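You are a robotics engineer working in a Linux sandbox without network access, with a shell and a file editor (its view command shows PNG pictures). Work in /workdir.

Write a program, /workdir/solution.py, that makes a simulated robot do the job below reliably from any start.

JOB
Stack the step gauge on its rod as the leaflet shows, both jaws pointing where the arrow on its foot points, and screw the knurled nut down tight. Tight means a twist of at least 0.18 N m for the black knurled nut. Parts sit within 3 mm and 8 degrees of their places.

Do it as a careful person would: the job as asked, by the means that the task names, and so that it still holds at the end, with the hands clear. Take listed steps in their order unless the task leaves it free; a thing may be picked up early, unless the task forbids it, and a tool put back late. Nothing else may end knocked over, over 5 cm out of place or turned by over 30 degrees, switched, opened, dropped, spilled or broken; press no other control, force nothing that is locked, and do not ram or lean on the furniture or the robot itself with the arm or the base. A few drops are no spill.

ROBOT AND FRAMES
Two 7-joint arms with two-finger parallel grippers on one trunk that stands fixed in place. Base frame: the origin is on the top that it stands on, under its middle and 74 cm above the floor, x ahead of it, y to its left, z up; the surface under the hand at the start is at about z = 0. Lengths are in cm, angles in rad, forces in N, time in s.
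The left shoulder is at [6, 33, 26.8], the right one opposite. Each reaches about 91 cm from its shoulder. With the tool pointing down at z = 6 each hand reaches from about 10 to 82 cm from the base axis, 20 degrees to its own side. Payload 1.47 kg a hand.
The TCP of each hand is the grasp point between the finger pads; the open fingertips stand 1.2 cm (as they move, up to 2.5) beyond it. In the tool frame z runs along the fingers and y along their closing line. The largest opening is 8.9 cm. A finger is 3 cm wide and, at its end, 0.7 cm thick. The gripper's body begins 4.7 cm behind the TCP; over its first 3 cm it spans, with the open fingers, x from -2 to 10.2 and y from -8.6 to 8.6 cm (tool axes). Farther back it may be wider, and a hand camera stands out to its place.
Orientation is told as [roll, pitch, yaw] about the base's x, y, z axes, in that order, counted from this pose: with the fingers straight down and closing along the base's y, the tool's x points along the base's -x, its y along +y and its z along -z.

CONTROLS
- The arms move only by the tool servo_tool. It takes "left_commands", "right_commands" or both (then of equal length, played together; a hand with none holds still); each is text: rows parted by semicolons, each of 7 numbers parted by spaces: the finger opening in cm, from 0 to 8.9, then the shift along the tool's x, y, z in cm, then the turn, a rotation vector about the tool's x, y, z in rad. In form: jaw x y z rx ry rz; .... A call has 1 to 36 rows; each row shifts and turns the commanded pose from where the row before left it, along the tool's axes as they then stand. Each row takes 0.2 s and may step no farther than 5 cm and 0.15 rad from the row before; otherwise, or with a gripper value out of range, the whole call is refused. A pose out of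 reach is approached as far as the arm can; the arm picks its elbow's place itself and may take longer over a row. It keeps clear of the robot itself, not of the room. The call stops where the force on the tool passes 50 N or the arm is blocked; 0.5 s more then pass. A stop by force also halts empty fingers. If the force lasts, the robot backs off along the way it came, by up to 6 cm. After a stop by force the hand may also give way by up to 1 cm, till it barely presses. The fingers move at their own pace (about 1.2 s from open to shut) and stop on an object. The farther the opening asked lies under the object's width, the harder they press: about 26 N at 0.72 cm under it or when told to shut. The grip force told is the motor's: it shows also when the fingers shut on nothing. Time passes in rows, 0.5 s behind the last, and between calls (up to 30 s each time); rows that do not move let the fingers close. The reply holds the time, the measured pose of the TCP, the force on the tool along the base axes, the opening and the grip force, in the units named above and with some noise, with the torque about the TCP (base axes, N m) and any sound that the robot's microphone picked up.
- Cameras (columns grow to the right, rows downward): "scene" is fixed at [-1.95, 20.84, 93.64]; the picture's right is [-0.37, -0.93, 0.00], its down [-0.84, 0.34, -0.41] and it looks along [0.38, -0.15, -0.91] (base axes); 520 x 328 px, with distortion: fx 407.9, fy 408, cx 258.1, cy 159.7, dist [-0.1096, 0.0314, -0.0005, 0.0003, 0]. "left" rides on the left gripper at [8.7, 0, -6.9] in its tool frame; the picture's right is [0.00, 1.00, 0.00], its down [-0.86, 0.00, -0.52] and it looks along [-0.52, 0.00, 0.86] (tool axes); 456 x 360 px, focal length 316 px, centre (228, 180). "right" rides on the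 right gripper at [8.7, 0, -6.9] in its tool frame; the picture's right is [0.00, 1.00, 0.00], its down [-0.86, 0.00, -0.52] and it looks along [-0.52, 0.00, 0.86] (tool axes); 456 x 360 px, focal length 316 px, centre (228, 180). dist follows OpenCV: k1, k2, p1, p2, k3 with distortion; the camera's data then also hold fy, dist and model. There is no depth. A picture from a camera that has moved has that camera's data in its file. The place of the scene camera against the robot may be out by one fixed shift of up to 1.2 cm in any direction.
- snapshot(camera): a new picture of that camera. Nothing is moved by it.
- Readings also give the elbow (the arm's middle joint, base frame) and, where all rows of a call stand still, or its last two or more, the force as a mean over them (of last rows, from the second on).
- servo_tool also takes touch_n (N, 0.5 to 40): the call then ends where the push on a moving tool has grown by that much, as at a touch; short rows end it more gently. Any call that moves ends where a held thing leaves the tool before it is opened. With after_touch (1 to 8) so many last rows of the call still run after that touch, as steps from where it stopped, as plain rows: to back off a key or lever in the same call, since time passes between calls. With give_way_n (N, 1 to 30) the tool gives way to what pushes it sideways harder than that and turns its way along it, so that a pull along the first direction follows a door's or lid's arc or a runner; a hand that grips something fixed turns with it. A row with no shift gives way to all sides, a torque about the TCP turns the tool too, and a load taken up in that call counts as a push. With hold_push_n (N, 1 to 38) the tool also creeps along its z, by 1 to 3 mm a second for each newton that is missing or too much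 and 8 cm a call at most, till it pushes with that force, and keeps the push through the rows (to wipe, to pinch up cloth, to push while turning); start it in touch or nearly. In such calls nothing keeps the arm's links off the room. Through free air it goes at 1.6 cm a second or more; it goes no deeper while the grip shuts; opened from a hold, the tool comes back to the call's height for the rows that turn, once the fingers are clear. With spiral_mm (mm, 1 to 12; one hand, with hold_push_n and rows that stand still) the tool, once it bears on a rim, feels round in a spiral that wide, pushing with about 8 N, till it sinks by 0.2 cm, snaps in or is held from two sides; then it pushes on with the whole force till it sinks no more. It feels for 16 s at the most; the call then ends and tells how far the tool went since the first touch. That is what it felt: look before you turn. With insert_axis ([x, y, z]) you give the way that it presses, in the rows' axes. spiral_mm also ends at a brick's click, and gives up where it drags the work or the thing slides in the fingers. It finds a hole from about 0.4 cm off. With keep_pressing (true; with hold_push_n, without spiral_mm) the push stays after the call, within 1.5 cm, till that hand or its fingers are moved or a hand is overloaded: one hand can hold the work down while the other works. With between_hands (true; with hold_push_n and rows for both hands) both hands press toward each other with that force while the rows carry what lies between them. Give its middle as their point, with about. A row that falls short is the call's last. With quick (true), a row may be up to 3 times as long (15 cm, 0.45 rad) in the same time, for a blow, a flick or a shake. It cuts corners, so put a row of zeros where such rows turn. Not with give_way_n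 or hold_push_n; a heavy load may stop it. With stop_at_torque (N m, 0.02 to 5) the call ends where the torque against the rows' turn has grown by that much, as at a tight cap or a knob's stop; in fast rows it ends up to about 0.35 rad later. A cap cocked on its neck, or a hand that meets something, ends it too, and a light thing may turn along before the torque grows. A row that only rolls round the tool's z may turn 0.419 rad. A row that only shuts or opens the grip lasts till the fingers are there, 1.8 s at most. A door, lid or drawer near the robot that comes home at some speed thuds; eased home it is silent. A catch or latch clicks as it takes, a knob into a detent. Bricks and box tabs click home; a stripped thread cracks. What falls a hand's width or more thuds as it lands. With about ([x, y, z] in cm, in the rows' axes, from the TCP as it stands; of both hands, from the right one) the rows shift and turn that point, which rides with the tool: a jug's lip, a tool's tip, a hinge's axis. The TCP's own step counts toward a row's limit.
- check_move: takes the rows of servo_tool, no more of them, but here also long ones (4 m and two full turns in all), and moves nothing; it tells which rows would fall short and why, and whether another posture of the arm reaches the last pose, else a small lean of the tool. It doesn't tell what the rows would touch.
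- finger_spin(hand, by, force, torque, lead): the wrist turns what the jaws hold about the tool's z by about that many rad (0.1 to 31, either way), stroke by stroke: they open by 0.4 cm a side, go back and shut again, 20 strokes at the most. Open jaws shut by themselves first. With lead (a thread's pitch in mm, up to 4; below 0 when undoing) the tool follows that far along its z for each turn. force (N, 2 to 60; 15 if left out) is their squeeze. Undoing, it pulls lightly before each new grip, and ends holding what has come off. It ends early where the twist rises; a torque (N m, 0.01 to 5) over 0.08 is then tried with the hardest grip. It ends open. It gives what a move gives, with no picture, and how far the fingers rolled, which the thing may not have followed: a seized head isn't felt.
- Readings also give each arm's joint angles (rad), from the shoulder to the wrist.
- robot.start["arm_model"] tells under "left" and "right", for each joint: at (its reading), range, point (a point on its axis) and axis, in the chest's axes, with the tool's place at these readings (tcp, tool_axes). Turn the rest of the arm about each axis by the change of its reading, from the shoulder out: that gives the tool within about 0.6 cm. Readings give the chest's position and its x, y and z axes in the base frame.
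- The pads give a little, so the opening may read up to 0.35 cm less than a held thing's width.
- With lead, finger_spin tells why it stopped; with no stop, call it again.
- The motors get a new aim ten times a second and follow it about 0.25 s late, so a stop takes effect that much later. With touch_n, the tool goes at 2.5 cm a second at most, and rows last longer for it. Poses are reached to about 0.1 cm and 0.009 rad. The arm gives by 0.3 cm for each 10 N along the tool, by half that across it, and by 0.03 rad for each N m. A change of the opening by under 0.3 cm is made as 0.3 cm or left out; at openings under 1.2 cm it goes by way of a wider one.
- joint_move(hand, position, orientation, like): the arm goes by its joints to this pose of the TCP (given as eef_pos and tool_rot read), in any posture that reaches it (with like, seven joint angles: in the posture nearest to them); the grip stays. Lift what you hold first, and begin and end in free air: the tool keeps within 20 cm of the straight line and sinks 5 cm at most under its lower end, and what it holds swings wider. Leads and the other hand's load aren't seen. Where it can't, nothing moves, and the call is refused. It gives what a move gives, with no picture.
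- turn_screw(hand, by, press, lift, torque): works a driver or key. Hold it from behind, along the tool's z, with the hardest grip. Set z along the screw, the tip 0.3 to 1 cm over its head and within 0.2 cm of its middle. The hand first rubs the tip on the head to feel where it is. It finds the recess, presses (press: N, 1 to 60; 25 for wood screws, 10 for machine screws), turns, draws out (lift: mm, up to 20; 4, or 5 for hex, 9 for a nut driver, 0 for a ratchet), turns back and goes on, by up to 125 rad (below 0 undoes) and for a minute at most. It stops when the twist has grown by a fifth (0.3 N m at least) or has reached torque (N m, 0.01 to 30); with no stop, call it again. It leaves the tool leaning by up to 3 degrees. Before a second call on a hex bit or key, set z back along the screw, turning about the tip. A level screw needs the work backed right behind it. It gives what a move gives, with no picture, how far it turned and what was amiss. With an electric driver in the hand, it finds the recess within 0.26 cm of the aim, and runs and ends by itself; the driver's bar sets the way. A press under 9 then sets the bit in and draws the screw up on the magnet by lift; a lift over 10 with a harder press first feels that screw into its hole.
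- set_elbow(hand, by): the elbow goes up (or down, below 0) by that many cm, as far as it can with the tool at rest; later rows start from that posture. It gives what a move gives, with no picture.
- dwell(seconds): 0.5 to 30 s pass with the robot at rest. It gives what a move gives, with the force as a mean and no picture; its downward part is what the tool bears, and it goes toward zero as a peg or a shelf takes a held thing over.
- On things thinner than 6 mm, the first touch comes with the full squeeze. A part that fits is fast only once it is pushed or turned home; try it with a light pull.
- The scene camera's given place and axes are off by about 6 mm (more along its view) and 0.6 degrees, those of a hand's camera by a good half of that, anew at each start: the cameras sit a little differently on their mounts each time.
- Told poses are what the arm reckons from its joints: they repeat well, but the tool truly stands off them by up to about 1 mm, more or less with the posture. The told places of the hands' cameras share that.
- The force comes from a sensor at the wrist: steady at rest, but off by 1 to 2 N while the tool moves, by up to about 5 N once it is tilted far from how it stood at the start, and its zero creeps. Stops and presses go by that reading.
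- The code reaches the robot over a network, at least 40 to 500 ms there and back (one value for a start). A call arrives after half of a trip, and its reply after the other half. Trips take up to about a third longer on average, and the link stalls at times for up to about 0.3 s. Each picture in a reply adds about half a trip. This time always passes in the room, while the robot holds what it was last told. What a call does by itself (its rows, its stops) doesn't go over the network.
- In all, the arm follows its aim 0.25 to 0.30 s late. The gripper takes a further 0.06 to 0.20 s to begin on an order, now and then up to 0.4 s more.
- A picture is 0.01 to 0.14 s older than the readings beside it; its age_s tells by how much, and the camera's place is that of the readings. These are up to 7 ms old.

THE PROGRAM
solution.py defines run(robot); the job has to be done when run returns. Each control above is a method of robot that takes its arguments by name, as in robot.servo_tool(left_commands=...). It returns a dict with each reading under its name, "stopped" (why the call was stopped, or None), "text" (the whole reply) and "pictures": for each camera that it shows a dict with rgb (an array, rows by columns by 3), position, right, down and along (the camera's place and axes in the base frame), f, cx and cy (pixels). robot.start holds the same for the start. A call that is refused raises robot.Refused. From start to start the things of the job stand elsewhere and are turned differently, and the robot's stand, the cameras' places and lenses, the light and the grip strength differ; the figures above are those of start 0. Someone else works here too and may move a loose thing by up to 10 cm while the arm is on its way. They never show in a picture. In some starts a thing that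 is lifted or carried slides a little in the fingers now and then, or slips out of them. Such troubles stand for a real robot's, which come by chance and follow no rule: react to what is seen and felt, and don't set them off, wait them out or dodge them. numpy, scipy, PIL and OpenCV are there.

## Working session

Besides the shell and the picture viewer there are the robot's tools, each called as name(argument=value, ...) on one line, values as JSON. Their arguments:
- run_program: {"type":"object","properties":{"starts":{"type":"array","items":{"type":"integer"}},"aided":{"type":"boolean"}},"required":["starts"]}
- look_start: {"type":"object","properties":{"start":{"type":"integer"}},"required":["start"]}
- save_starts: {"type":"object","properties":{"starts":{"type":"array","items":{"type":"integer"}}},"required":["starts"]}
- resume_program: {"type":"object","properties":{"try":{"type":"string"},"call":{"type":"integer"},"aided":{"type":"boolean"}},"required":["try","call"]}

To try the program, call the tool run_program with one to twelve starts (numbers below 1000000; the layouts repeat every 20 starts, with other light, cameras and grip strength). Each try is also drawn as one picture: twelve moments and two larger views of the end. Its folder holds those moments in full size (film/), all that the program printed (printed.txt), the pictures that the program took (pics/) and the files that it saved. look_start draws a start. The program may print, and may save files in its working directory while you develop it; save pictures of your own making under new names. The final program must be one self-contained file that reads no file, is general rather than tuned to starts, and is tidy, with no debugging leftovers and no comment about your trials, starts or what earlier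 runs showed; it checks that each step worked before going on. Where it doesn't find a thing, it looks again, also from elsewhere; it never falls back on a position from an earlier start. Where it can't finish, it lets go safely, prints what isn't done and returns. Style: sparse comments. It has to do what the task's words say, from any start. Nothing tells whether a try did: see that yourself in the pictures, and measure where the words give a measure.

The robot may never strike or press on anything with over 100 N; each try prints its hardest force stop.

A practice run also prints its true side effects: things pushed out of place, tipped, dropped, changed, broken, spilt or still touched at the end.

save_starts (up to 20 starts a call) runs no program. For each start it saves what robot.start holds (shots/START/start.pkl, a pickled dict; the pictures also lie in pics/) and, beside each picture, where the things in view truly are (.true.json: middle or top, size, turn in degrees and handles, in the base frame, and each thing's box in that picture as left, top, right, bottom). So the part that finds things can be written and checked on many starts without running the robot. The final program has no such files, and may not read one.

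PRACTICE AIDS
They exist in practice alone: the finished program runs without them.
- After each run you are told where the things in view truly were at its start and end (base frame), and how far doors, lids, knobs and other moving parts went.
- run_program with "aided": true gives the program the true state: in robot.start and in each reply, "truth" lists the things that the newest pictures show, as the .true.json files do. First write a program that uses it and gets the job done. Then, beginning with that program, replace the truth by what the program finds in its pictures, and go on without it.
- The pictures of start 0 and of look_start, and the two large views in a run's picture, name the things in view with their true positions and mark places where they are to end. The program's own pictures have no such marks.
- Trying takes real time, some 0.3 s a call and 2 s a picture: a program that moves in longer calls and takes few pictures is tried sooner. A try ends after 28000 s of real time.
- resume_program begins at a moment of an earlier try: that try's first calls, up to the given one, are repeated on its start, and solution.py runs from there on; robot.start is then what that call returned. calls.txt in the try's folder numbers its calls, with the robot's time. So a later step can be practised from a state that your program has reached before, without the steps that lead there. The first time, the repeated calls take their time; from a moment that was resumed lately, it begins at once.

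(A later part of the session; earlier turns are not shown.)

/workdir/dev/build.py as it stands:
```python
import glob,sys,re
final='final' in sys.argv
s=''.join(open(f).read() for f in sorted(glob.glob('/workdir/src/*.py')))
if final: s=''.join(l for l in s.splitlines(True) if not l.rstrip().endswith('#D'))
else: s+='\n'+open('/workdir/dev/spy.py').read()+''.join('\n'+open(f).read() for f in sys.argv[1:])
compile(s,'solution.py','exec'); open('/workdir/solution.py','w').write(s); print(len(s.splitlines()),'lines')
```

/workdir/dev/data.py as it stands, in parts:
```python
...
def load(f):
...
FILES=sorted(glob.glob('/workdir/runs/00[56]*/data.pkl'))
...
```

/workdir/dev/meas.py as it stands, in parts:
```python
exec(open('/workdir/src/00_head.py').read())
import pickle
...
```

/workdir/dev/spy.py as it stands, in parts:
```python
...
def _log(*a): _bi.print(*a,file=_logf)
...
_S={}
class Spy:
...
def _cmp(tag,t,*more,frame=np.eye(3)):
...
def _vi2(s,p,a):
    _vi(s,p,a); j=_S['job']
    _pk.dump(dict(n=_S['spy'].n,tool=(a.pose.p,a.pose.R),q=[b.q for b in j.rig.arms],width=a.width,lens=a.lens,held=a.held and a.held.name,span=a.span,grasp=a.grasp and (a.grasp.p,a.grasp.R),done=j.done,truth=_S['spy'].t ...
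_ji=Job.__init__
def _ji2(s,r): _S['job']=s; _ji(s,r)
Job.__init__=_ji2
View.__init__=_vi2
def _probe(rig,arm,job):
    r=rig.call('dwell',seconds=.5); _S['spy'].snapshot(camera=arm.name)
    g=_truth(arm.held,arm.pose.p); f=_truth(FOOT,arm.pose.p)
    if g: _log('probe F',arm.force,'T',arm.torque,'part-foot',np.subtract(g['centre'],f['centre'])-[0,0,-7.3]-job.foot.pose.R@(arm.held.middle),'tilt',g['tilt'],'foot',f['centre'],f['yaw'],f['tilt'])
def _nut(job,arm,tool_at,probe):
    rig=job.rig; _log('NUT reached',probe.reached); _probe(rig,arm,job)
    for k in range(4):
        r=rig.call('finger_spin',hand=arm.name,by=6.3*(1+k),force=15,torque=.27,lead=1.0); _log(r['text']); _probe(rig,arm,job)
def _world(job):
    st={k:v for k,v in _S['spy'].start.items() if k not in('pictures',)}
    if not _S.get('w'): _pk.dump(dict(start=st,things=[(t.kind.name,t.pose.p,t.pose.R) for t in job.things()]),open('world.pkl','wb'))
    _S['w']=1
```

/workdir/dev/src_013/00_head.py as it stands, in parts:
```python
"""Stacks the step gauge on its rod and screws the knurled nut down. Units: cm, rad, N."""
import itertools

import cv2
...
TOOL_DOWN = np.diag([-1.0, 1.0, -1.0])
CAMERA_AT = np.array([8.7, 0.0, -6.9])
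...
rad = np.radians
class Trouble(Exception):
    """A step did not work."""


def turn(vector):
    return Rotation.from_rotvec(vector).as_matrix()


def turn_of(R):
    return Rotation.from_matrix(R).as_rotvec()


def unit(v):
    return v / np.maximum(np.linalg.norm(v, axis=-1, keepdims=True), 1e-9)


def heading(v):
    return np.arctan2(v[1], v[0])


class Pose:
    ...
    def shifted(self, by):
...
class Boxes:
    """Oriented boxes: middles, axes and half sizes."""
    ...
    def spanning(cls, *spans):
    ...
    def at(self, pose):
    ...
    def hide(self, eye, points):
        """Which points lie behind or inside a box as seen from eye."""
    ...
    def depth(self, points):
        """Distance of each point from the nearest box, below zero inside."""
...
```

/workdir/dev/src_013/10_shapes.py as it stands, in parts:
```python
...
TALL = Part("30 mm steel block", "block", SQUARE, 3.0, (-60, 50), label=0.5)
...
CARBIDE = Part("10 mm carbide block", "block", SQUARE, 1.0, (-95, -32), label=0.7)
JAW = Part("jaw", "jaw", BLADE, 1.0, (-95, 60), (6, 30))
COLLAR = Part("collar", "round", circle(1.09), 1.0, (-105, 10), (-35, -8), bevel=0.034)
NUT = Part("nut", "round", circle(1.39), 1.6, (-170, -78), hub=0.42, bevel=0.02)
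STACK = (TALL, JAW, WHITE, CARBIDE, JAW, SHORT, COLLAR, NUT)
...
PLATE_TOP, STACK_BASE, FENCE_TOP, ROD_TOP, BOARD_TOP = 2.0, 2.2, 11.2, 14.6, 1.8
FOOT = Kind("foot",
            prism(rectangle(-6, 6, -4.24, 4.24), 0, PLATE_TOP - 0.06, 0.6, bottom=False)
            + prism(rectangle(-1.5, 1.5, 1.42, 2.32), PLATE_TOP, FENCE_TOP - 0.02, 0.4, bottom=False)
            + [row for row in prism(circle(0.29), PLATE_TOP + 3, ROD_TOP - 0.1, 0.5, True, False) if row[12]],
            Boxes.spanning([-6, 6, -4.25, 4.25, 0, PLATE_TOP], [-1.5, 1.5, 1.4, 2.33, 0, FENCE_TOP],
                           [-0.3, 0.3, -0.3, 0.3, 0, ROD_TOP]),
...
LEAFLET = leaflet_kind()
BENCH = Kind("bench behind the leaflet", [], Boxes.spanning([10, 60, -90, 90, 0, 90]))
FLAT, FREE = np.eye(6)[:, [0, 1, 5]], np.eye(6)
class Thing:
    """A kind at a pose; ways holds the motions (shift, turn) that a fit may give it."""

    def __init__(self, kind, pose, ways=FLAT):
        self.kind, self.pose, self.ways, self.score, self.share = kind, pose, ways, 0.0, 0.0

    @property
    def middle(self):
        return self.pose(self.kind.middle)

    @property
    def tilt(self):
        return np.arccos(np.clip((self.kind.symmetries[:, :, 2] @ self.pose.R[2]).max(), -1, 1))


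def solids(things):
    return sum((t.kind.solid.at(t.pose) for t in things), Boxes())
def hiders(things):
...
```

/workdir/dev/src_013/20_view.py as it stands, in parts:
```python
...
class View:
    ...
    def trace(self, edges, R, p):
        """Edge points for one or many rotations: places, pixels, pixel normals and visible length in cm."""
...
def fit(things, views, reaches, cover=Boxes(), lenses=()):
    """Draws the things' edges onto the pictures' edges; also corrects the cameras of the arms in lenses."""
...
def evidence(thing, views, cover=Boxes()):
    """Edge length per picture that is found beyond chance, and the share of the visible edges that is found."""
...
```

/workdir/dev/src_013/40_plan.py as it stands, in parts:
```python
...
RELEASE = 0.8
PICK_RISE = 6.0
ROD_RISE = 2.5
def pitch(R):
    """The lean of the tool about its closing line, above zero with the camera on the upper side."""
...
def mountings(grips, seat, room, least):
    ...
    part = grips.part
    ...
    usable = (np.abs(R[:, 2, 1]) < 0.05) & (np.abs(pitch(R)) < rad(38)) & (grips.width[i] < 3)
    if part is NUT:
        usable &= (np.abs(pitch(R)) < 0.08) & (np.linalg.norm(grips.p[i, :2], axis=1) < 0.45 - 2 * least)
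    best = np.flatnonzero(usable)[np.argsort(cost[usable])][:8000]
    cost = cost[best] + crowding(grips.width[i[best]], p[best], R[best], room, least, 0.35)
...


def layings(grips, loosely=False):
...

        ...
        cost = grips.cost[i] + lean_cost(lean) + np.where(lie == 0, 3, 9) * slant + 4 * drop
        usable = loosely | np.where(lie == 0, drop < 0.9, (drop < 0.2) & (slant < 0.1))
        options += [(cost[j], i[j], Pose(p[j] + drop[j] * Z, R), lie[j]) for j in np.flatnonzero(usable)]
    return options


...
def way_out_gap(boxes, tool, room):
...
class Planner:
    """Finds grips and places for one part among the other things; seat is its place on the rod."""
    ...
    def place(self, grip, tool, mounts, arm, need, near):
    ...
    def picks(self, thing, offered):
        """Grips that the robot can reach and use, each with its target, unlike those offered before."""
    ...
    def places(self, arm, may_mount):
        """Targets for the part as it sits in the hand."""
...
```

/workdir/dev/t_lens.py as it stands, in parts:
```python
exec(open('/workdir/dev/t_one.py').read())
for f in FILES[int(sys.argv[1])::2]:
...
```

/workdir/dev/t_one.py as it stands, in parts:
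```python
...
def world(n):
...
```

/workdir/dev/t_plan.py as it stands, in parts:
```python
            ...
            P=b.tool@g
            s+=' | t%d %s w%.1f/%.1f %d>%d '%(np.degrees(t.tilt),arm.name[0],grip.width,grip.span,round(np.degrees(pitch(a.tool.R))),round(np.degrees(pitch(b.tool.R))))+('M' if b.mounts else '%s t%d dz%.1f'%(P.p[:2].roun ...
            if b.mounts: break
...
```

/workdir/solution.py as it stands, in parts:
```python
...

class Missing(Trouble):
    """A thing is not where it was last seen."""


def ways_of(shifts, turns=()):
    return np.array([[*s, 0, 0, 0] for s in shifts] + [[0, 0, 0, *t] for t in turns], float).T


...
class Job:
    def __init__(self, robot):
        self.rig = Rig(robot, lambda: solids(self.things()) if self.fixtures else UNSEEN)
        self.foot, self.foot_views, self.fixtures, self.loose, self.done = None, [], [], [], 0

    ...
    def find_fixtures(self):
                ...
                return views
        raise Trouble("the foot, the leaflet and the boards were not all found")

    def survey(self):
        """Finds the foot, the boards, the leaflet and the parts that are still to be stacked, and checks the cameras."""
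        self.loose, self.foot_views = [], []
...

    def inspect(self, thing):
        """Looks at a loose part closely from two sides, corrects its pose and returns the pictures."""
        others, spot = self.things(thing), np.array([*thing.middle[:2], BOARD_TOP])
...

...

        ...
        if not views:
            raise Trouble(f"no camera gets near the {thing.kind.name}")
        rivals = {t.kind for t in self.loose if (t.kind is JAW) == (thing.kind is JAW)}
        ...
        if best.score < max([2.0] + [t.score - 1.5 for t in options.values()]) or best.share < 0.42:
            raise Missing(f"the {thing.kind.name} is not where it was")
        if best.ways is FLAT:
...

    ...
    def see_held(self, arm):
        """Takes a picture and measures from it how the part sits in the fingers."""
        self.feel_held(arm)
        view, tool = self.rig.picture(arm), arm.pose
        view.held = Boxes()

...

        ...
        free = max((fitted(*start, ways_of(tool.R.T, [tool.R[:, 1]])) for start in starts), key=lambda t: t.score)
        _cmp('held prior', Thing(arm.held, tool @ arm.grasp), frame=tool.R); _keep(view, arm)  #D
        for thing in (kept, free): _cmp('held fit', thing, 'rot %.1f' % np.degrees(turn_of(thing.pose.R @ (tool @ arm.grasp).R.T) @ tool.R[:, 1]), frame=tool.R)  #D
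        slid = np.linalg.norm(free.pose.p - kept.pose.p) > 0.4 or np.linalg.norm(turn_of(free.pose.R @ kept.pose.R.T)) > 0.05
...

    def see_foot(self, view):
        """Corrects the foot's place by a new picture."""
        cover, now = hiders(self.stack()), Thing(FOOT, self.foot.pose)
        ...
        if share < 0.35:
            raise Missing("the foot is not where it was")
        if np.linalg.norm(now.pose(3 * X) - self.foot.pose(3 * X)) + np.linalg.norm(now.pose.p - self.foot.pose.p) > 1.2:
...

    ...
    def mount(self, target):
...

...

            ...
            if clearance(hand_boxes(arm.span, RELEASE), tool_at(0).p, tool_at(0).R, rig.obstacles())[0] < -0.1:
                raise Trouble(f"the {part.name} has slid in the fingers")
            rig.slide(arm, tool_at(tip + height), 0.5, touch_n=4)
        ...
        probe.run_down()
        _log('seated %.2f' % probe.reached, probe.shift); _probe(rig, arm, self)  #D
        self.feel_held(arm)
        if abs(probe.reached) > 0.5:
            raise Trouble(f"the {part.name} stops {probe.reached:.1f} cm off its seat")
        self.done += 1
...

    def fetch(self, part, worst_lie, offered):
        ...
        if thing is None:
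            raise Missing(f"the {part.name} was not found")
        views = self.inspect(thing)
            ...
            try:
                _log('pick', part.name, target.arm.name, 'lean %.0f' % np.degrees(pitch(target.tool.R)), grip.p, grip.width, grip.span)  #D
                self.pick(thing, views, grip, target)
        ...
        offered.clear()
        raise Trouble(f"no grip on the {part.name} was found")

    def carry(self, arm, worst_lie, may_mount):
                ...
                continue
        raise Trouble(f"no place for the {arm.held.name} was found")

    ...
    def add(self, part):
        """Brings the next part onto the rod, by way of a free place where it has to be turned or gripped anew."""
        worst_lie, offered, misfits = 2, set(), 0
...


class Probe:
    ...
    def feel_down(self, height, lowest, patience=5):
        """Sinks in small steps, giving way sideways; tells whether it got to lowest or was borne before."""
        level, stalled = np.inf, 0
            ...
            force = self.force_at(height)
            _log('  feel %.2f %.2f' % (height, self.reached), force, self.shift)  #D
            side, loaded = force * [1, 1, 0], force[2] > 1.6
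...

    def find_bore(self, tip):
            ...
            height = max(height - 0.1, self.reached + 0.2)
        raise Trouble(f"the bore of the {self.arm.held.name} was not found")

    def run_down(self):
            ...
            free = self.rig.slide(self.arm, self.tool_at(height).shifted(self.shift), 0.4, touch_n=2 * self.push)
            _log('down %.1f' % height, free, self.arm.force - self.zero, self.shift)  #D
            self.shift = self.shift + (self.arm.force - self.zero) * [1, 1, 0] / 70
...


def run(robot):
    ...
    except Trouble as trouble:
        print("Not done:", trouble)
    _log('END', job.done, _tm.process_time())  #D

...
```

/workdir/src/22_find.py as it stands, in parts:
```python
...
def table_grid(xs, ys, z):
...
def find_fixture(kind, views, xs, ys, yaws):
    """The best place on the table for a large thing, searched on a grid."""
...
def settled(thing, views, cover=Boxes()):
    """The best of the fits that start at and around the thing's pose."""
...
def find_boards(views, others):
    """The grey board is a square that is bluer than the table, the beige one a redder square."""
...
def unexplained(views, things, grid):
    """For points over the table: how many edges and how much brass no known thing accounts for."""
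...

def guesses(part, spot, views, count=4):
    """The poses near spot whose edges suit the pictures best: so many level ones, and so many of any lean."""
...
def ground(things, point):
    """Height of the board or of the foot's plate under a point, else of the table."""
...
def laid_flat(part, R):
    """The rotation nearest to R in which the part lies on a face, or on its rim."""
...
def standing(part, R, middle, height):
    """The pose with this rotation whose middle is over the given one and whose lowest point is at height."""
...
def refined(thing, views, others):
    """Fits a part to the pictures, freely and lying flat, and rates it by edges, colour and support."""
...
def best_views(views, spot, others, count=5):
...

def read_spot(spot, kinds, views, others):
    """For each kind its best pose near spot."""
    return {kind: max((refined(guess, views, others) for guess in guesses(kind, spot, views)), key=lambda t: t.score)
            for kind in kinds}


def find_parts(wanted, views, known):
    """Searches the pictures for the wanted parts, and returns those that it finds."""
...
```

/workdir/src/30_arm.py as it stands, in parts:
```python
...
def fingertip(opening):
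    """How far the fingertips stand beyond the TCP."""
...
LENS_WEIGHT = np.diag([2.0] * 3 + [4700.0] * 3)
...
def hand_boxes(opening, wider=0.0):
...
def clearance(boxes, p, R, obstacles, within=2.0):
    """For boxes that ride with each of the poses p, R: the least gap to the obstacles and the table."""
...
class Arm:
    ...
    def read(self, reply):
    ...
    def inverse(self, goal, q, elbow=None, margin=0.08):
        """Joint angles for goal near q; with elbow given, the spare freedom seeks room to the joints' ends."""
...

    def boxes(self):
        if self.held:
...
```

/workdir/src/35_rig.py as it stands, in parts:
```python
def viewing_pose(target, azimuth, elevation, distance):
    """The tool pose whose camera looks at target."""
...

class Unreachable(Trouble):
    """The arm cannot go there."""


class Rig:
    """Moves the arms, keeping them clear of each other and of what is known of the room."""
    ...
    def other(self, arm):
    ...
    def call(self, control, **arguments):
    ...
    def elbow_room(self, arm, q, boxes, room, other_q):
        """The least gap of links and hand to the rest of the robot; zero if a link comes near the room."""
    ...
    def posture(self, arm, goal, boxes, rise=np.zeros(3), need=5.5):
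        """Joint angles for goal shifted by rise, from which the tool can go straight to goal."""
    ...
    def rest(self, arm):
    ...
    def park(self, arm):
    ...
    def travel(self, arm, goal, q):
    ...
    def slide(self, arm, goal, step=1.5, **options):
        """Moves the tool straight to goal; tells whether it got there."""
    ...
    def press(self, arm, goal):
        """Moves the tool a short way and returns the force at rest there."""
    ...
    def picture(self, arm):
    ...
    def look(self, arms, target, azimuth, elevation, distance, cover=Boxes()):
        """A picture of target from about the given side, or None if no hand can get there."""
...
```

```bash
cd /workdir; export OMP_NUM_THREADS=1 OPENBLAS_NUM_THREADS=1; cat > src/50_job.py <<'E'


# The job

UNSEEN = Boxes.spanning([12, 70, -60, 60, 0, 16], [42, 80, -50, 50, 0, 27], [57, 99, -90, 90, 0, 90])
SQUEEZE = 0.8
ROD_TIP = ROD_TOP - 0.15
THREAD_START = 0.6
TIGHT = 0.27
SEARCH = sorted((np.array([0.32 * (i + j % 2 / 2), 0.28 * j, 0]) for i in range(-3, 4) for j in range(-2, 3)),
                key=lambda s: np.hypot(s[0], 1.5 * s[1]))[:17]


class Missing(Trouble):
    """A thing is not where it was last seen."""


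class Slipped(Missing):
    """The fingers have lost their part."""


class Lost(Trouble):
    """A thing is not found anywhere."""


def ways_of(shifts, turns=()):
    return np.array([[*s, 0, 0, 0] for s in shifts] + [[0, 0, 0, *t] for t in turns], float).T


def nearest_likeness(part, R):
    """The rotation nearest to R that leaves the part looking the same."""
    S = max(part.symmetries, key=lambda S: np.trace(S.T @ R))
    return S @ turn(Z * turn_of(S.T @ R) * (part.form == "round"))


def misplacement(thing, pose):
    """How far a part is from pose, and by what angle."""
    R = pose.R.T @ thing.pose.R
    return np.linalg.norm(thing.pose.p - pose.p), np.linalg.norm(turn_of(nearest_likeness(thing.kind, R).T @ R))


class Scene:
    """What is known of the table, and the looking that tells it."""

    def __init__(self, robot):
        self.rig = Rig(robot, lambda: solids(self.things()) if self.fixtures else UNSEEN)
        self.foot, self.foot_views, self.fixtures, self.loose, self.stacked, self.stale = None, [], [], [], 0, True

    def seat(self, index):
        below = sum(part.height for part in STACK[:index])
        return self.foot.pose @ Pose([0, 0, STACK_BASE + below + STACK[index].height / 2])

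    def stack(self):
        return [Thing(STACK[i], self.seat(i)) for i in range(self.stacked)]

    def things(self, but=None):
        return [t for t in self.fixtures + self.stack() + self.loose if t is not but]

    def arms_for(self, point):
        return sorted(self.rig.arms, key=lambda arm: -arm.side * point[1])

    def round_about(self, point, turns, elevation, distance):
        arms = self.arms_for(point)
        azimuth = heading(point - arms[0].points[0])
        views = (self.rig.look(arms, point, azimuth + arms[0].side * k, rad(elevation), distance) for k in turns)
        return list(filter(None, views))

    def foot_pictures(self, arm):
        point, azimuth = self.foot.pose.p + 8 * Z, heading(self.foot.pose.R[:, 1])
        return list(filter(None, (self.rig.look([arm], point, azimuth + k, rad(52), 24) for k in (-0.8, 0.8))))

    def find_fixtures(self):
        views = []
        for x, azimuth in ((34, 0.0), (30, 0.7), (38, -0.7)):
            views += filter(None, (self.rig.look([arm], np.array([x, arm.side * 16, 0]), azimuth * arm.side, rad(78), 52)
                                   for arm in self.rig.arms[::-1]))
            if len({view.arm for view in views}) < 2:
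                continue
            foot = find_fixture(FOOT, views, np.arange(12, 48), np.arange(-26, 27), rad(np.arange(0, 360, 6)))
            leaflet = find_fixture(LEAFLET, views, np.arange(32, 58), np.arange(-28, 29), rad(np.arange(-110, -69, 2)))
            boards = find_boards(views, [foot, leaflet])
            _log('fixtures', [round(t.score, 1) for t in (foot, leaflet, *boards)])  #D
            if foot.score > 8 and leaflet.score > 20 and min(b.score for b in boards) > 0.6:
                self.foot, self.fixtures = foot, [foot, *boards, leaflet, Thing(BENCH, Pose(leaflet.pose(9.65 * Y)))]
                return views
        raise Missing("the foot, the leaflet and the boards were not all found")

    def survey(self, everywhere=False):
        """Finds the foot, the boards, the leaflet and the parts that are still to be stacked, and checks the cameras."""
        arms = self.rig.arms
        for arm in arms:
            arm.lens, arm.lens_weight = np.zeros(6), LENS_WEIGHT
        self.loose, self.foot_views, feet = [], [], []
        views = self.find_fixtures()
        boards, cover = self.fixtures[1:3], hiders(self.stack())
        for arm, board in zip(self.arms_for(boards[0].pose.p), boards):
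            views += self.round_about(board.pose.p + Z, (-0.8, 0.8, 2.35, -2.35), 66, 34)
            close = self.foot_pictures(arm)
            self.foot_views += close
            feet += [settled(self.foot, close, cover)] if close else []
        feet = [t.pose for t in feet if t.share > max(t.share for t in feet) - 0.25]
        if feet:
            self.foot.pose = Pose(np.mean([t.p for t in feet], 0), feet[0].R)
        for point in table_grid((20, 40), (42, 14, -14, -42), 1) if everywhere else ():
            views += self.round_about(point, (-0.8, 0.8), 66, 36)
        fit([self.foot, *boards], views + self.foot_views, (10, 8, 6, 4, 3, 2, 2), cover, arms)
        share = evidence(self.foot, self.foot_views or views, hiders(self.stack()))[1]
        _log('foot share %.2f' % share)  #D
        if share < 0.5:
            raise Missing("the foot was not seen clearly")
        wanted = STACK[self.stacked + any(arm.held for arm in arms):]
        self.loose = find_parts(wanted, views, self.things(), self.foot.pose(ON_PLATE) if everywhere else ())
        fit([self.foot, *boards, *self.loose], views + self.foot_views, (2, 1.5), hiders(self.stack()), arms)
        self.stale = False
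        _log('lens', [a.lens[:3] for a in self.rig.arms]); _cmp('survey', self.foot); _world(self)  #D
        for t in self.loose: _cmp('survey', t)  #D

    def locate(self, part):
        """The loose part of this kind that lies flattest; it is searched for if none is known."""
        for search in (None, False, True):
            if search is not None:
                self.survey(everywhere=search)
            known = [t for t in self.loose if t.kind is part]
            if known:
                return min(known, key=lambda t: t.tilt)
        raise Lost(f"the {part.name} was not found")

    def inspect(self, thing):
        """Looks at a loose part closely from two sides, corrects its pose and returns the pictures."""
        others, spot = self.things(thing), np.array([*thing.middle[:2], BOARD_TOP])
        arms, cover, views = self.arms_for(spot), hiders(others), []
        points, easy = thing.pose(thing.kind.edges[:, :3]), heading(spot - arms[0].points[0]) + arms[0].side * 1.57

        def badness(azimuth):
            eye = viewing_pose(spot, azimuth, rad(60), 17)(CAMERA_AT)
            return cover.hide(eye, points).mean() + 0.06 * abs(abs(azimuth - easy) - 0.8)

        for azimuth in sorted(easy + np.arange(-3, 5) * np.pi / 4, key=badness):
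            if len(views) < 2 and all(np.cos(heading(v.eye.R[:, 2]) - azimuth) < 0.5 for v in views):
                views += filter(None, [self.rig.look(arms, spot, azimuth, rad(60), 17, cover)])
        if not views:
            raise Trouble(f"no camera gets near the {thing.kind.name}")
        rivals = {t.kind for t in self.loose if (t.kind is JAW) == (thing.kind is JAW)}
        options = read_spot(spot, rivals, views, others, 7)
        best = max(options.pop(thing.kind), refined(thing, views, others), key=lambda t: t.score)
        _cmp('inspect', best, len(views), {k.name[:5]: round(t.score, 1) for k, t in options.items()})  #D
        if best.score < max([2.0] + [t.score - 1.5 for t in options.values()]) or best.share < 0.42:
            raise Missing(f"the {thing.kind.name} is not where it was")
        if best.ways is FLAT:
            fit([best], views, (2, 1.5), cover, list({v.arm for v in views}))
        thing.pose = best.pose
        return views

    def fit_held(self, arm, view, grasp, ways, reaches=(8, 6, 4, 3, 2, 1.5)):
        cover, thing = hiders(self.things()), Thing(arm.held, arm.pose @ grasp, ways)
        fit([thing], [view], reaches, cover)
        thing.score, thing.share = evidence(thing, [view], cover)
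        return thing

    def see_held(self, arm, resting=False):
        """Takes a picture and measures from it how the part sits in the fingers.

        While it rests, it can only be off sideways; once lifted, it can have slid and swung between the pads."""
        arm.feel_held()
        view, tool = self.rig.picture(arm), arm.pose
        view.held, pivot = Boxes(), Pose((fingertip(arm.span) - 0.5) * Z)
        along_pads = np.cross(tool.R[:, 1], Z)
        best = self.fit_held(arm, view, arm.grasp, ways_of([unit(along_pads), tool.R[:, 1]]), *([] if resting else [(2, 1.5)]))
        starts = itertools.product((0, 0.4, 0.8), (0, 0.17, -0.17, 0.35, -0.35)) if best.share < 0.65 else [(0, 0)]
        free = max((self.fit_held(arm, view, (pivot @ Pose(R=turn(swing * Y)) @ pivot.inverse() @ arm.grasp).shifted(-slide * tool.R[2]),
                                  ways_of(tool.R.T, [tool.R[:, 1]])) for slide, swing in starts), key=lambda t: t.score)
        _cmp('held prior', Thing(arm.held, tool @ arm.grasp), frame=tool.R)  #D
        for thing in (best, free): _cmp('held fit', thing, 'rot %.1f' % np.degrees(turn_of(thing.pose.R @ (tool @ arm.grasp).R.T) @ tool.R[:, 1]), frame=tool.R)  #D
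        before = best.pose if resting else tool @ arm.grasp
        shift, sight = free.pose.p - before.p, unit(before.p - view.eye.p)
        slid = (abs(shift @ sight) > 0.6 or abs(shift @ np.cross(sight, tool.R[:, 1])) > 0.15
                or np.linalg.norm(turn_of(free.pose.R @ before.R.T)) > 0.05)
        if slid and free.score > best.score - (-0.5 if resting else 0.5) and free.share > 0.5:
            before = free.pose
            _log('SLID')  #D
        elif best.share < 0.45:
            before = tool @ arm.grasp
        seen = tool.inverse() @ before
        arm.grasp = seen.shifted(Y * (arm.grasp.p[1] - seen.p[1]))
        view.held = arm.held.solid.at(before)
        return view

    def see_foot(self, view):
        """Corrects the foot's place by a new picture."""
        cover = hiders(self.stack())
        now = settled(self.foot, [view], cover)
        _cmp('foot1', now, now.share, frame=view.tool.R)  #D
        if now.share < 0.55 or np.linalg.norm(now.pose(np.eye(3) * 3) - self.foot.pose(np.eye(3) * 3), axis=1).max() > 0.7:
            raise Missing("the foot is not where it was")
        self.foot_views = self.foot_views[:4] + [view]
        fit([self.foot], self.foot_views, (3, 2, 1.5), cover)
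        _cmp('foot', self.foot, frame=view.tool.R)  #D

    def sits(self, index, views, ways=FLAT, above=0.0):
        """Whether the pictures show a part of the stack in its place."""
        seat, stack = self.seat(index).shifted(above * Z), self.stack()
        thing, cover = Thing(STACK[index], seat, ways), hiders([self.foot] + stack[:index] + stack[index + 1:])
        fit([thing], views, (5, 4, 3, 2, 1.5), cover)
        (shift, angle), share = misplacement(thing, seat), evidence(thing, views, cover)[1]
        _log('sits', STACK[index].name, '%.2f %.1f share %.2f' % (shift, np.degrees(angle), share), thing.pose.p - seat.p)  #D
        return share > 0.4 and shift < 0.3 and angle < rad(5)


class Job:
    """Handles the parts."""

    def __init__(self, robot):
        self.scene = Scene(robot)
        self.rig, self.tight = self.scene.rig, False

    def open_wide(self, arm):
        room = self.rig.obstacles()
        fitting = [w for w in (8.9, 7, 5) if clearance(hand_boxes(w), arm.pose.p, arm.pose.R, room)[0] > 0.6]
        self.rig.grip(arm, max(fitting + [arm.opening]))

    def close_on(self, arm, tool, width, name):
        """Lowers the open hand to tool and shuts it on a part of that width; else takes it back."""
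        rig, above, opening = self.rig, arm.aim, arm.opening
        if not rig.slide(arm, tool, 0.4, touch_n=4) and np.linalg.norm(arm.pose.p - tool.p) > 0.25:
            rig.slide(arm, above)
            raise Missing(f"the fingers met something on the way to the {name}")
        rig.grip(arm, width - SQUEEZE)
        if not arm.opening + 0.25 < arm.width < width + 0.3:
            rig.grip(arm, opening)
            rig.slide(arm, above)
            raise Missing(f"the fingers missed the {name}")

    def pick(self, thing, views, grip, target):
        rig, arm, others = self.rig, target.arm, self.scene.things(thing)
        room = solids(others)
        extra = max([RELEASE] + [e for e in (1.3, 1.9) if way_out_gap(hand_boxes(grip.span, e), target.tool, room) > 0.4])
        rig.grip(arm, grip.span + extra)
        rig.travel(arm, target.tool.shifted(target.rise), target.q)
        view = rig.picture(arm)
        again = refined(thing, views + [view], others)
        _cmp('hover', again, evidence(again, [view], hiders(others)))  #D
        if evidence(again, [view], hiders(others))[1] < 0.3:
            raise Missing(f"the {thing.kind.name} is not where it was")
        tool = again.pose @ Pose(R=nearest_likeness(thing.kind, again.pose.R.T @ thing.pose.R)) @ Pose(grip.p, grip.R)
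        rig.slide(arm, tool.shifted(target.rise))
        self.close_on(arm, tool, grip.width, thing.kind.name)
        self.scene.loose.remove(thing)
        arm.held, arm.span = thing.kind, float(grip.width)
        arm.grasp = Pose(grip.p, grip.R).inverse().shifted((tool.p - arm.pose.p) @ arm.pose.R * [1, 0, 1])
        self.scene.see_held(arm, resting=True)
        rig.slide(arm, tool.shifted(target.rise), 1.0)

    def release(self, arm, above):
        self.rig.grip(arm, arm.span + RELEASE)
        arm.held = None
        self.rig.slide(arm, above, 1.2)

    def lay(self, arm, tool):
        """Sets the held part down by touch, with the tool at about this pose."""
        rig, part, fixtures = self.rig, arm.held, self.scene.fixtures
        self.scene.see_held(arm)
        low = tool.shifted(Z * (1.0 - clearance(arm.boxes(), tool.p, tool.R, Boxes(), 99)[0]
                                + ground(fixtures, (tool @ arm.grasp).p)))
        if rig.slide(arm, low, 0.5, touch_n=4):
            rig.slide(arm, low.shifted(-2.0 * Z), 0.07, touch_n=2.5)
        arm.feel_held()
        pose = arm.pose @ arm.grasp
        middle = pose(part.middle)
        self.scene.loose.append(Thing(part, standing(part, laid_flat(part, pose.R), middle, ground(fixtures, middle))))
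        self.release(arm, arm.aim.shifted(PICK_RISE * Z))
        self.open_wide(arm)

    def mount(self, arm, tool):
        """Threads the held part on the rod and lowers it to its seat, with the tool turned about as given."""
        rig, scene, part, index = self.rig, self.scene, arm.held, self.scene.stacked
        spin = Pose(R=nearest_likeness(part, scene.seat(index).R.T @ tool.R @ arm.grasp.R))
        stop = THREAD_START * (part is NUT)
        tip = ROD_TIP + part.height / 2 - scene.seat(index).p[2] - stop

        def tool_at(height):
            return (scene.seat(index) @ spin @ arm.grasp.inverse()).shifted((height + stop) * Z)

        for height in (1.2, 0.7):
            scene.see_foot(scene.see_held(arm))
            if clearance(hand_boxes(arm.span, RELEASE), tool_at(0).p, tool_at(0).R, rig.obstacles())[0] < -0.1:
                raise Trouble(f"the {part.name} has slid in the fingers")
            rig.slide(arm, tool_at(tip + height), 0.5, touch_n=4)
        probe = Probe(rig, arm, tool_at, 3.2 if part is JAW else 4.5)
        try:
            probe.find_bore(tip)
            probe.run_down()
            _log('seated %.2f' % probe.reached, probe.shift); _probe(rig, arm, scene)  #D
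            if abs(probe.reached) > 0.5:
                raise Trouble(f"the {part.name} stops {probe.reached:.1f} cm off its seat")
        except Slipped:
            _log('NOTE slipped at the rod')  #D
            pass
        above = tool_at(tip + ROD_RISE)
        self.release(arm, above)
        if not scene.sits(index, [rig.picture(arm)], above=stop):
            _log('NOTE regrip')  #D
            self.close_on(arm, tool_at(0), arm.span, part.name)
            self.release(arm, above)
        scene.stacked += 1
        self.open_wide(arm)

    def planner(self, part, worst_lie, but=None):
        return Planner(self.rig, part, self.scene.things(but), self.scene.seat(self.scene.stacked), worst_lie)

    def fetch(self, part, worst_lie, offered):
        thing = self.scene.locate(part)
        views = self.scene.inspect(thing)
        for grip, target in self.planner(part, worst_lie, thing).picks(thing, offered):
            try:
                _log('pick', part.name, target.arm.name, 'lean %.0f' % np.degrees(pitch(target.tool.R)), grip.p, grip.width, grip.span)  #D
                self.pick(thing, views, grip, target)
                return target.arm
            except Unreachable:
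                continue
        offered.clear()
        raise Trouble(f"no grip on the {part.name} was found")

    def carry(self, arm, worst_lie, may_mount):
        self.scene.see_held(arm)
        for target in self.planner(arm.held, worst_lie).places(arm, may_mount):
            try:
                _log('place', target.mounts, 'lean %.0f' % np.degrees(pitch(target.tool.R)), target.tool.p)  #D
                self.rig.travel(arm, target.tool.shifted(target.rise), target.q)
                return target
            except Unreachable:
                continue
        raise Trouble(f"no place for the {arm.held.name} was found")

    def back_off(self):
        """Lifts a hand that is down at the rod or at the table, and opens a hand that has lost its part."""
        foot = self.scene.foot
        for arm in self.rig.arms:
            height = ROD_TOP + 7 if foot and np.linalg.norm((arm.pose.p - foot.pose.p)[:2]) < 5 else 10
            if arm.pose.p[2] < height:
                self.rig.slide(arm, Pose([*arm.aim.p[:2], height], arm.aim.R), 0.5)
            if not arm.holding:
                arm.held = None
                self.open_wide(arm)

    def add(self, part):
        """Brings the next part onto the rod, by way of a free place where it has to be turned or gripped anew."""
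        worst_lie, offered, misfits, last = 2, set(), 0, "it could not be turned upright"
        for _ in range(14):
            try:
                if self.scene.stale:
                    self.scene.survey()
                arm = next((a for a in self.rig.arms if a.held), None) or self.fetch(part, worst_lie, offered)
                target = self.carry(arm, worst_lie, misfits < 2)
                if target.mounts:
                    misfits += 1
                    return self.mount(arm, target.tool)
                self.lay(arm, target.tool)
                worst_lie, misfits = round(self.scene.loose[-1].tilt / (np.pi / 2)) - 1, 0
                offered.clear()
            except Trouble as trouble:
                _log('TROUBLE', trouble)  #D
                self.back_off()
                if isinstance(trouble, Lost):
                    raise
                last, empty = trouble, not any(a.held for a in self.rig.arms)
                self.scene.stale |= empty or isinstance(trouble, Missing)
                if empty:
                    worst_lie, misfits = 2, 0
        raise Trouble(f"the {part.name} could not be stacked: {last}")

    def over_nut(self, width):
        """Brings an open hand upright over the nut, with room for its wrist to roll both ways."""
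        top = self.scene.seat(len(STACK) - 1).p + (fingertip(width) - 0.5) * Z
        options = []
        for arm, yaw in itertools.product(self.rig.arms, np.arange(12) * np.pi / 6):
            tool = Pose(top, turn(Z * yaw) @ TOOL_DOWN)
            q = self.rig.posture(arm, tool, hand_boxes(width, 1.5), 5 * Z, 2.0)
            if q is not None:
                room = self.rig.elbow_room(arm, q, hand_boxes(width), self.rig.obstacles(), self.rig.rest(self.rig.other(arm))[1])
                options.append((abs(q[6] + 1.2) + 0.05 * np.linalg.norm(top - arm.points[0]) - 0.3 * room, arm, tool, q))
        for _, arm, tool, q in sorted(options, key=lambda option: option[0]):
            try:
                self.rig.grip(arm, width + 1.2)
                self.rig.travel(arm, tool.shifted(5 * Z), q)
                self.scene.see_foot(self.rig.picture(arm))
                return arm, Pose([*self.scene.foot.pose.p[:2], top[2]], tool.R)
            except Unreachable:
                continue
        raise Trouble("no hand gets over the nut")

    def screw(self):
        """Turns the nut down till it takes the torque, setting the hand true again after each call."""
        rig, width = self.rig, 2 * NUT.outline[0, 0]
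        arm, tool = self.over_nut(width)
        self.close_on(arm, tool, width, NUT.name)
        for _ in range(12):
            rig.grip(arm, width + 1.2)
            rig.slide(arm, Pose(tool.p, turn(Z * (heading(arm.pose.R[:, 1]) - np.pi / 2)) @ TOOL_DOWN))
            stopped = rig.call("finger_spin", hand=arm.name, by=7.5, force=15, torque=TIGHT, lead=1.0)["stopped"]
            arm.aim = arm.pose
            if stopped:
                break
        rig.grip(arm, width + 1.2)
        rig.slide(arm, arm.aim.shifted(6 * Z))
        self.open_wide(arm)
        if "torque asked" not in (stopped or ""):
            raise Trouble(f"the nut is not tight: {stopped or 'it keeps turning'}")

    def tighten(self):
        for tries_left in (2, 1, 0):
            try:
                if self.scene.stale:
                    self.scene.survey()
                return self.screw()
            except Trouble as trouble:
                _log('TROUBLE', trouble)  #D
                self.back_off()
                self.scene.stale |= isinstance(trouble, Missing)
                if not tries_left:
                    raise

    def check(self):
        views = self.scene.foot_pictures(self.scene.arms_for(self.scene.foot.pose.p)[0])
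        fit([self.scene.foot], views, (6, 4, 3, 2), hiders(self.scene.stack()))
        doubtful = [part.name for i, part in enumerate(STACK) if not self.scene.sits(i, views, ways_of([X, Y, Z], [Z]))]
        if doubtful:
            raise Trouble("not seen to sit right: " + ", ".join(doubtful))

    def leave(self):
        """Sets down what a hand still holds and takes both hands away."""
        self.back_off()
        for arm in sorted(self.rig.arms, key=lambda arm: not arm.held):
            with contextlib.suppress(Trouble):
                if arm.held:
                    self.lay(arm, self.carry(arm, 2, False).tool)
            with contextlib.suppress(Trouble):
                if arm.held:
                    self.lay(arm, arm.aim)
            with contextlib.suppress(Trouble):
                self.rig.park(arm)


class Probe:
    """Feels the held part down the rod. Heights count from where it should stop; tool_at gives the tool's pose for them."""

    def __init__(self, rig, arm, tool_at, push):
        self.rig, self.arm, self.tool_at, self.push = rig, arm, tool_at, push
        self.shift, self.zero = np.zeros(3), rig.press(arm, arm.aim)

    @property
    def reached(self):
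        return self.arm.pose.p[2] - self.tool_at(0).p[2]

    def force_at(self, height):
        force = self.rig.press(self.arm, self.tool_at(height).shifted(self.shift)) - self.zero
        self.arm.feel_held()
        return force

    def feel_down(self, height, lowest, patience=5):
        """Sinks in small steps, giving way sideways; tells whether it got to lowest or was borne before."""
        level, stalled = np.inf, 0
        for _ in range(60):
            force = self.force_at(height)
            _log('  feel %.2f %.2f' % (height, self.reached), force, self.shift)  #D
            side, loaded = force * [1, 1, 0], force[2] > 1.6
            level, stalled = (level, stalled + 1) if loaded and self.reached > level - 0.05 else (self.reached, 0)
            if self.reached < lowest or stalled >= patience:
                break
            if np.linalg.norm(side) > 0.5:
                self.shift = self.shift + side / 70 + 0.02 * unit(side) * loaded
            height -= np.clip((self.push - force[2]) / 33, -0.1, 0.14)
        return self.reached < lowest

    def find_bore(self, tip):
        ahead = turn(Z * (heading(self.arm.aim.R[:, 1]) + np.pi / 2))
        height = tip + 0.4
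        for offset in SEARCH:
            self.force_at(height)
            self.shift = ahead @ offset
            _log('search', offset)  #D
            if self.feel_down(height, max(tip - 1.0, 0.5)):
                return
            height = max(height - 0.1, self.reached + 0.2)
        raise Trouble(f"the bore of the {self.arm.held.name} was not found")

    def run_down(self):
        while self.reached > 0.7:
            height = max(0.5, self.reached - 2.5)
            free = self.rig.slide(self.arm, self.tool_at(height).shifted(self.shift), 0.4, touch_n=2 * self.push)
            _log('down %.1f' % height, free, self.arm.force - self.zero, self.shift)  #D
            self.shift = self.shift + (self.arm.force - self.zero) * [1, 1, 0] / 70
            if not free and not self.feel_down(self.reached, self.reached - 0.6):
                return
        self.feel_down(self.reached - 0.1, -0.6, 2)


def run(robot):
    robot = Spy(robot)  #D
    job = Job(robot)
    try:
        for arm in job.rig.arms:
            job.rig.slide(arm, Pose([34, arm.pose.p[1], 38], arm.pose.R), 3)
        for part in STACK:
            job.add(part)
        job.tighten()
        job.check()
    except (Trouble, robot.Refused) as trouble:
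        left = [part.name for part in STACK[job.scene.stacked:]]
        print("Not done:", trouble, *(["- still to be stacked:", ", ".join(left)] if left else []))
        _log('NOTE', trouble)  #D
    job.leave()
    _log('END', job.scene.stacked, _tm.process_time())  #D
E
python3 - <<'E'
def sub(f,*pairs):
    s=open(f).read()
    for a,b in pairs:
        assert s.count(a)==1,(f,a,s.count(a))
        s=s.replace(a,b)
    open(f,'w').write(s)
sub('src/00_head.py',("import itertools\n","import contextlib\nimport itertools\n"),
('''    """A step did not work."""
''','''    """A step did not work."""


class Unreachable(Trouble):
    """The arm cannot go there."""


class Missing(Trouble):
    """A thing is not where it was last seen."""


class Slipped(Missing):
    """The fingers have lost their part."""


class Lost(Trouble):
    """A part is not found anywhere."""
'''))
s=open('src/50_job.py').read(); a=s.index("class Missing("); b=s.index("def ways_of"); open('src/50_job.py','w').write(s[:a]+s[b:])
sub('src/50_job.py',("        self.rig, self.tight = self.scene.rig, False\n","        self.rig = self.scene.rig\n"),
("TIGHT = 0.27\n","TIGHT = 0.27\nON_PLATE = table_grid((-4.5, -1.5, 1.5, 4.5), (-2.8, 0, 2.8), PLATE_TOP)\n"))
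sub('src/35_rig.py',('''class Unreachable(Trouble):
    """The arm cannot go there."""


''',''))
sub('src/30_arm.py',('''    def boxes(self):''','''    @property
    def holding(self):
        return self.held is not None and self.width > self.opening + 0.25

    def feel_held(self):
        if not self.holding:
            part, self.held = self.held, None
            raise Slipped(f"the {part.name} has slipped out")

    def boxes(self):'''))
sub('src/40_plan.py',('''    if part is NUT:
        usable &= (np.abs(pitch(R)) < 0.08) & (np.linalg.norm(grips.p[i, :2], axis=1) < 0.45 - 2 * least)
''',''),
("        usable = loosely | np.where(lie == 0, drop < 0.9, (drop < 0.2) & (slant < 0.1))\n",
 "        usable = loosely | np.where(lie == 0, drop < 0.9, (drop < 0.2 + part.hub * 2) & (slant < 0.1 + part.hub / 2))\n"))
sub('src/22_find.py',("def read_spot(spot, kinds, views, others):","def read_spot(spot, kinds, views, others, count=4):"),
("def guesses(part, spot, views, count=4):","def guesses(part, spot, views, count):"),
("for guess in guesses(kind, spot, views)), key=lambda t: t.score)\n            for kind","for guess in guesses(kind, spot, views, count)),\n                      key=lambda t: t.score) for kind"))
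s=open('src/22_find.py').read(); a=s.index("def find_parts(")
s=s[:a]+'''def find_parts(wanted, views, known, extra_spots=()):
    """Searches the pictures for the wanted parts, and returns those that it finds."""
    grid = table_grid(np.arange(2, 62, 0.4), np.arange(-62, 62, 0.4), BOARD_TOP)
    clutter, brass = unexplained(views, known, grid)
    spots, taken = [], []

    def examine(spot, kinds, least):
        near = best_views(views, spot, known)
        if len(near) > 1:
            options = read_spot(spot, kinds, near, known + taken)
            best = max(options.values(), key=lambda t: t.score)
            if best.score > least and (solids(taken).depth(best.middle) > 0.2):
                spots.append(options)
                taken.append(best)
                beside = solids([best]).depth(grid * [1, 1, 0] + best.middle[2] * Z) < 1.2
                clutter[beside] = brass[beside] = 0

    for heat, group in ((brass, [k for k in wanted if k is JAW]), (clutter, [k for k in wanted if k is not JAW])):
        for _ in range(len(group) and len(group) + 4 + len(extra_spots)):
            spot = grid[heat.argmax()]
            if heat.max() > 2.0:
                examine(spot, set(group), 1.5)
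            heat[np.linalg.norm(grid - spot, axis=1) < 1.6] = 0
    for spot in extra_spots:
        examine(spot, set(wanted), 2.5)
    if not spots:
        return []
    scores = np.array([[max(0.0, s[k].score) if k in s else 0.0 for k in wanted] for s in spots])
    return [spots[i][wanted[j]] for i, j in zip(*linear_sum_assignment(-scores)) if scores[i, j] > 1.5]
'''
open('src/22_find.py','w').write(s)
s=open('dev/spy.py').read()
s=s.replace("done=j.done","done=j.stacked").replace("_ji=Job.__init__","_ji=Scene.__init__").replace("Job.__init__=_ji2","Scene.__init__=_ji2")
a=s.index("def _nut("); b=s.index("def _world"); s=s[:a]+s[b:]
s=s.replace("r=rig.call('dwell',seconds=.5); _S['spy'].snapshot(camera=arm.name)","_S['spy'].truth and rig.picture(arm)")
open('dev/spy.py','w').write(s)
E
cat > dev/t_flip.py <<'E'
exec(open('/workdir/dev/t_one.py').read())
class R_: pass
f=FILES[0]; r=R_(); r.start=pickle.load(open(f,'rb'))['start']; _,th,loose=world(f[-12:-9])
for kind,R in ((NUT,turn(X*np.pi)),(NUT,turn(X*np.pi/2)),(NUT,turn(Y*np.pi/2)),(COLLAR,turn(X*np.pi/2)),(TALL,turn(X*np.pi/2)),(JAW,turn(X*np.pi/2)),(CARBIDE,turn(X*np.pi/2))):
    t=Thing(kind,standing(kind,R,th[2].pose.p,1.8)); i=STACK.index(kind); placed=[Thing(k,th[0].pose@Pose([0,0,2.2+sum(q.height for q in STACK[:j])+k.height/2])) for j,k in enumerate(STACK)]
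    seat=placed[i].pose; worst=2; s=''; t0=time.time()
    for step in range(5):
        oth=th+placed[:i]; rig=Rig(r,lambda:solids(oth))
        pl=Planner(rig,kind,oth,seat,worst); m=next(pl.picks(t,set()),None)
        if m is None: s+=' NONE'; break
        grip,a=m; arm=a.arm; g=Pose(grip.p,grip.R).inverse(); arm.grasp=g; arm.span=float(grip.width); arm.pose=a.tool
        b=next(pl.places(arm,True),None)
        if b is None: s+=' NOPLACE'; break
        P=b.tool@g
        s+=' | t%d %s w%.1f/%.1f %d>%d '%(np.degrees(t.tilt),arm.name[0],grip.width,grip.span,round(np.degrees(pitch(a.tool.R))),round(np.degrees(pitch(b.tool.R))))+('M' if b.mounts else 't%d dz%.1f'%(np.degrees(Thing(kind,P).tilt),P(kind.corners)[:,2].min()-ground(th[1:3],P.p)))
        if b.mounts: break
        t=Thing(kind,standing(kind,laid_flat(kind,P.R),P(kind.middle),ground(th[1:3],P(kind.middle)))); worst=round(t.tilt/(np.pi/2))-1
    print('%-7s'%kind.name[:7],s,'%.0fs'%(time.time()-t0),flush=True)
E
cat dev/load.py; python3 dev/t_flip.py
```

```text
import glob,pickle,time,sys,re
sys.path.insert(0,'/workdir/dev')
for f in sorted(glob.glob('/workdir/src/*.py')): exec(compile(open(f).read(),f,'exec'))
np.set_printoptions(precision=2,suppress=True,linewidth=200)
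from sheet import sheet
nut      | t179 r w2.8/2.8 60>-20 t100 dz0.0 | t90 r w2.8/2.8 -10>60 t19 dz-0.0 | t0 r w2.8/2.8 0>0 M 1s
nut      | t89 r w2.8/2.8 60>-30 M 0s
nut      | t89 r w2.8/2.8 -10>60 t19 dz0.0 | t0 r w2.8/2.8 0>0 M 1s
collar   | t89 r w2.2/2.2 -10>60 t19 dz0.1 | t0 r w2.2/2.2 0>0 M 0s
30 mm s  | t89 r w2.4/2.4 60>-30 M 0s
jaw      | t89 r w6.4/6.4 -10>60 t20 dz0.1 | t0 r w2.4/2.4 0>0 M 0s
10 mm c  | t89 r w2.4/2.4 -10>60 t20 dz0.0 | t0 r w2.4/2.4 0>0 M 0s
```

```bash
cd /workdir; python3 dev/build.py; python3 -m pyflakes solution.py 2>/dev/null | head
```

```text
1795 lines
```

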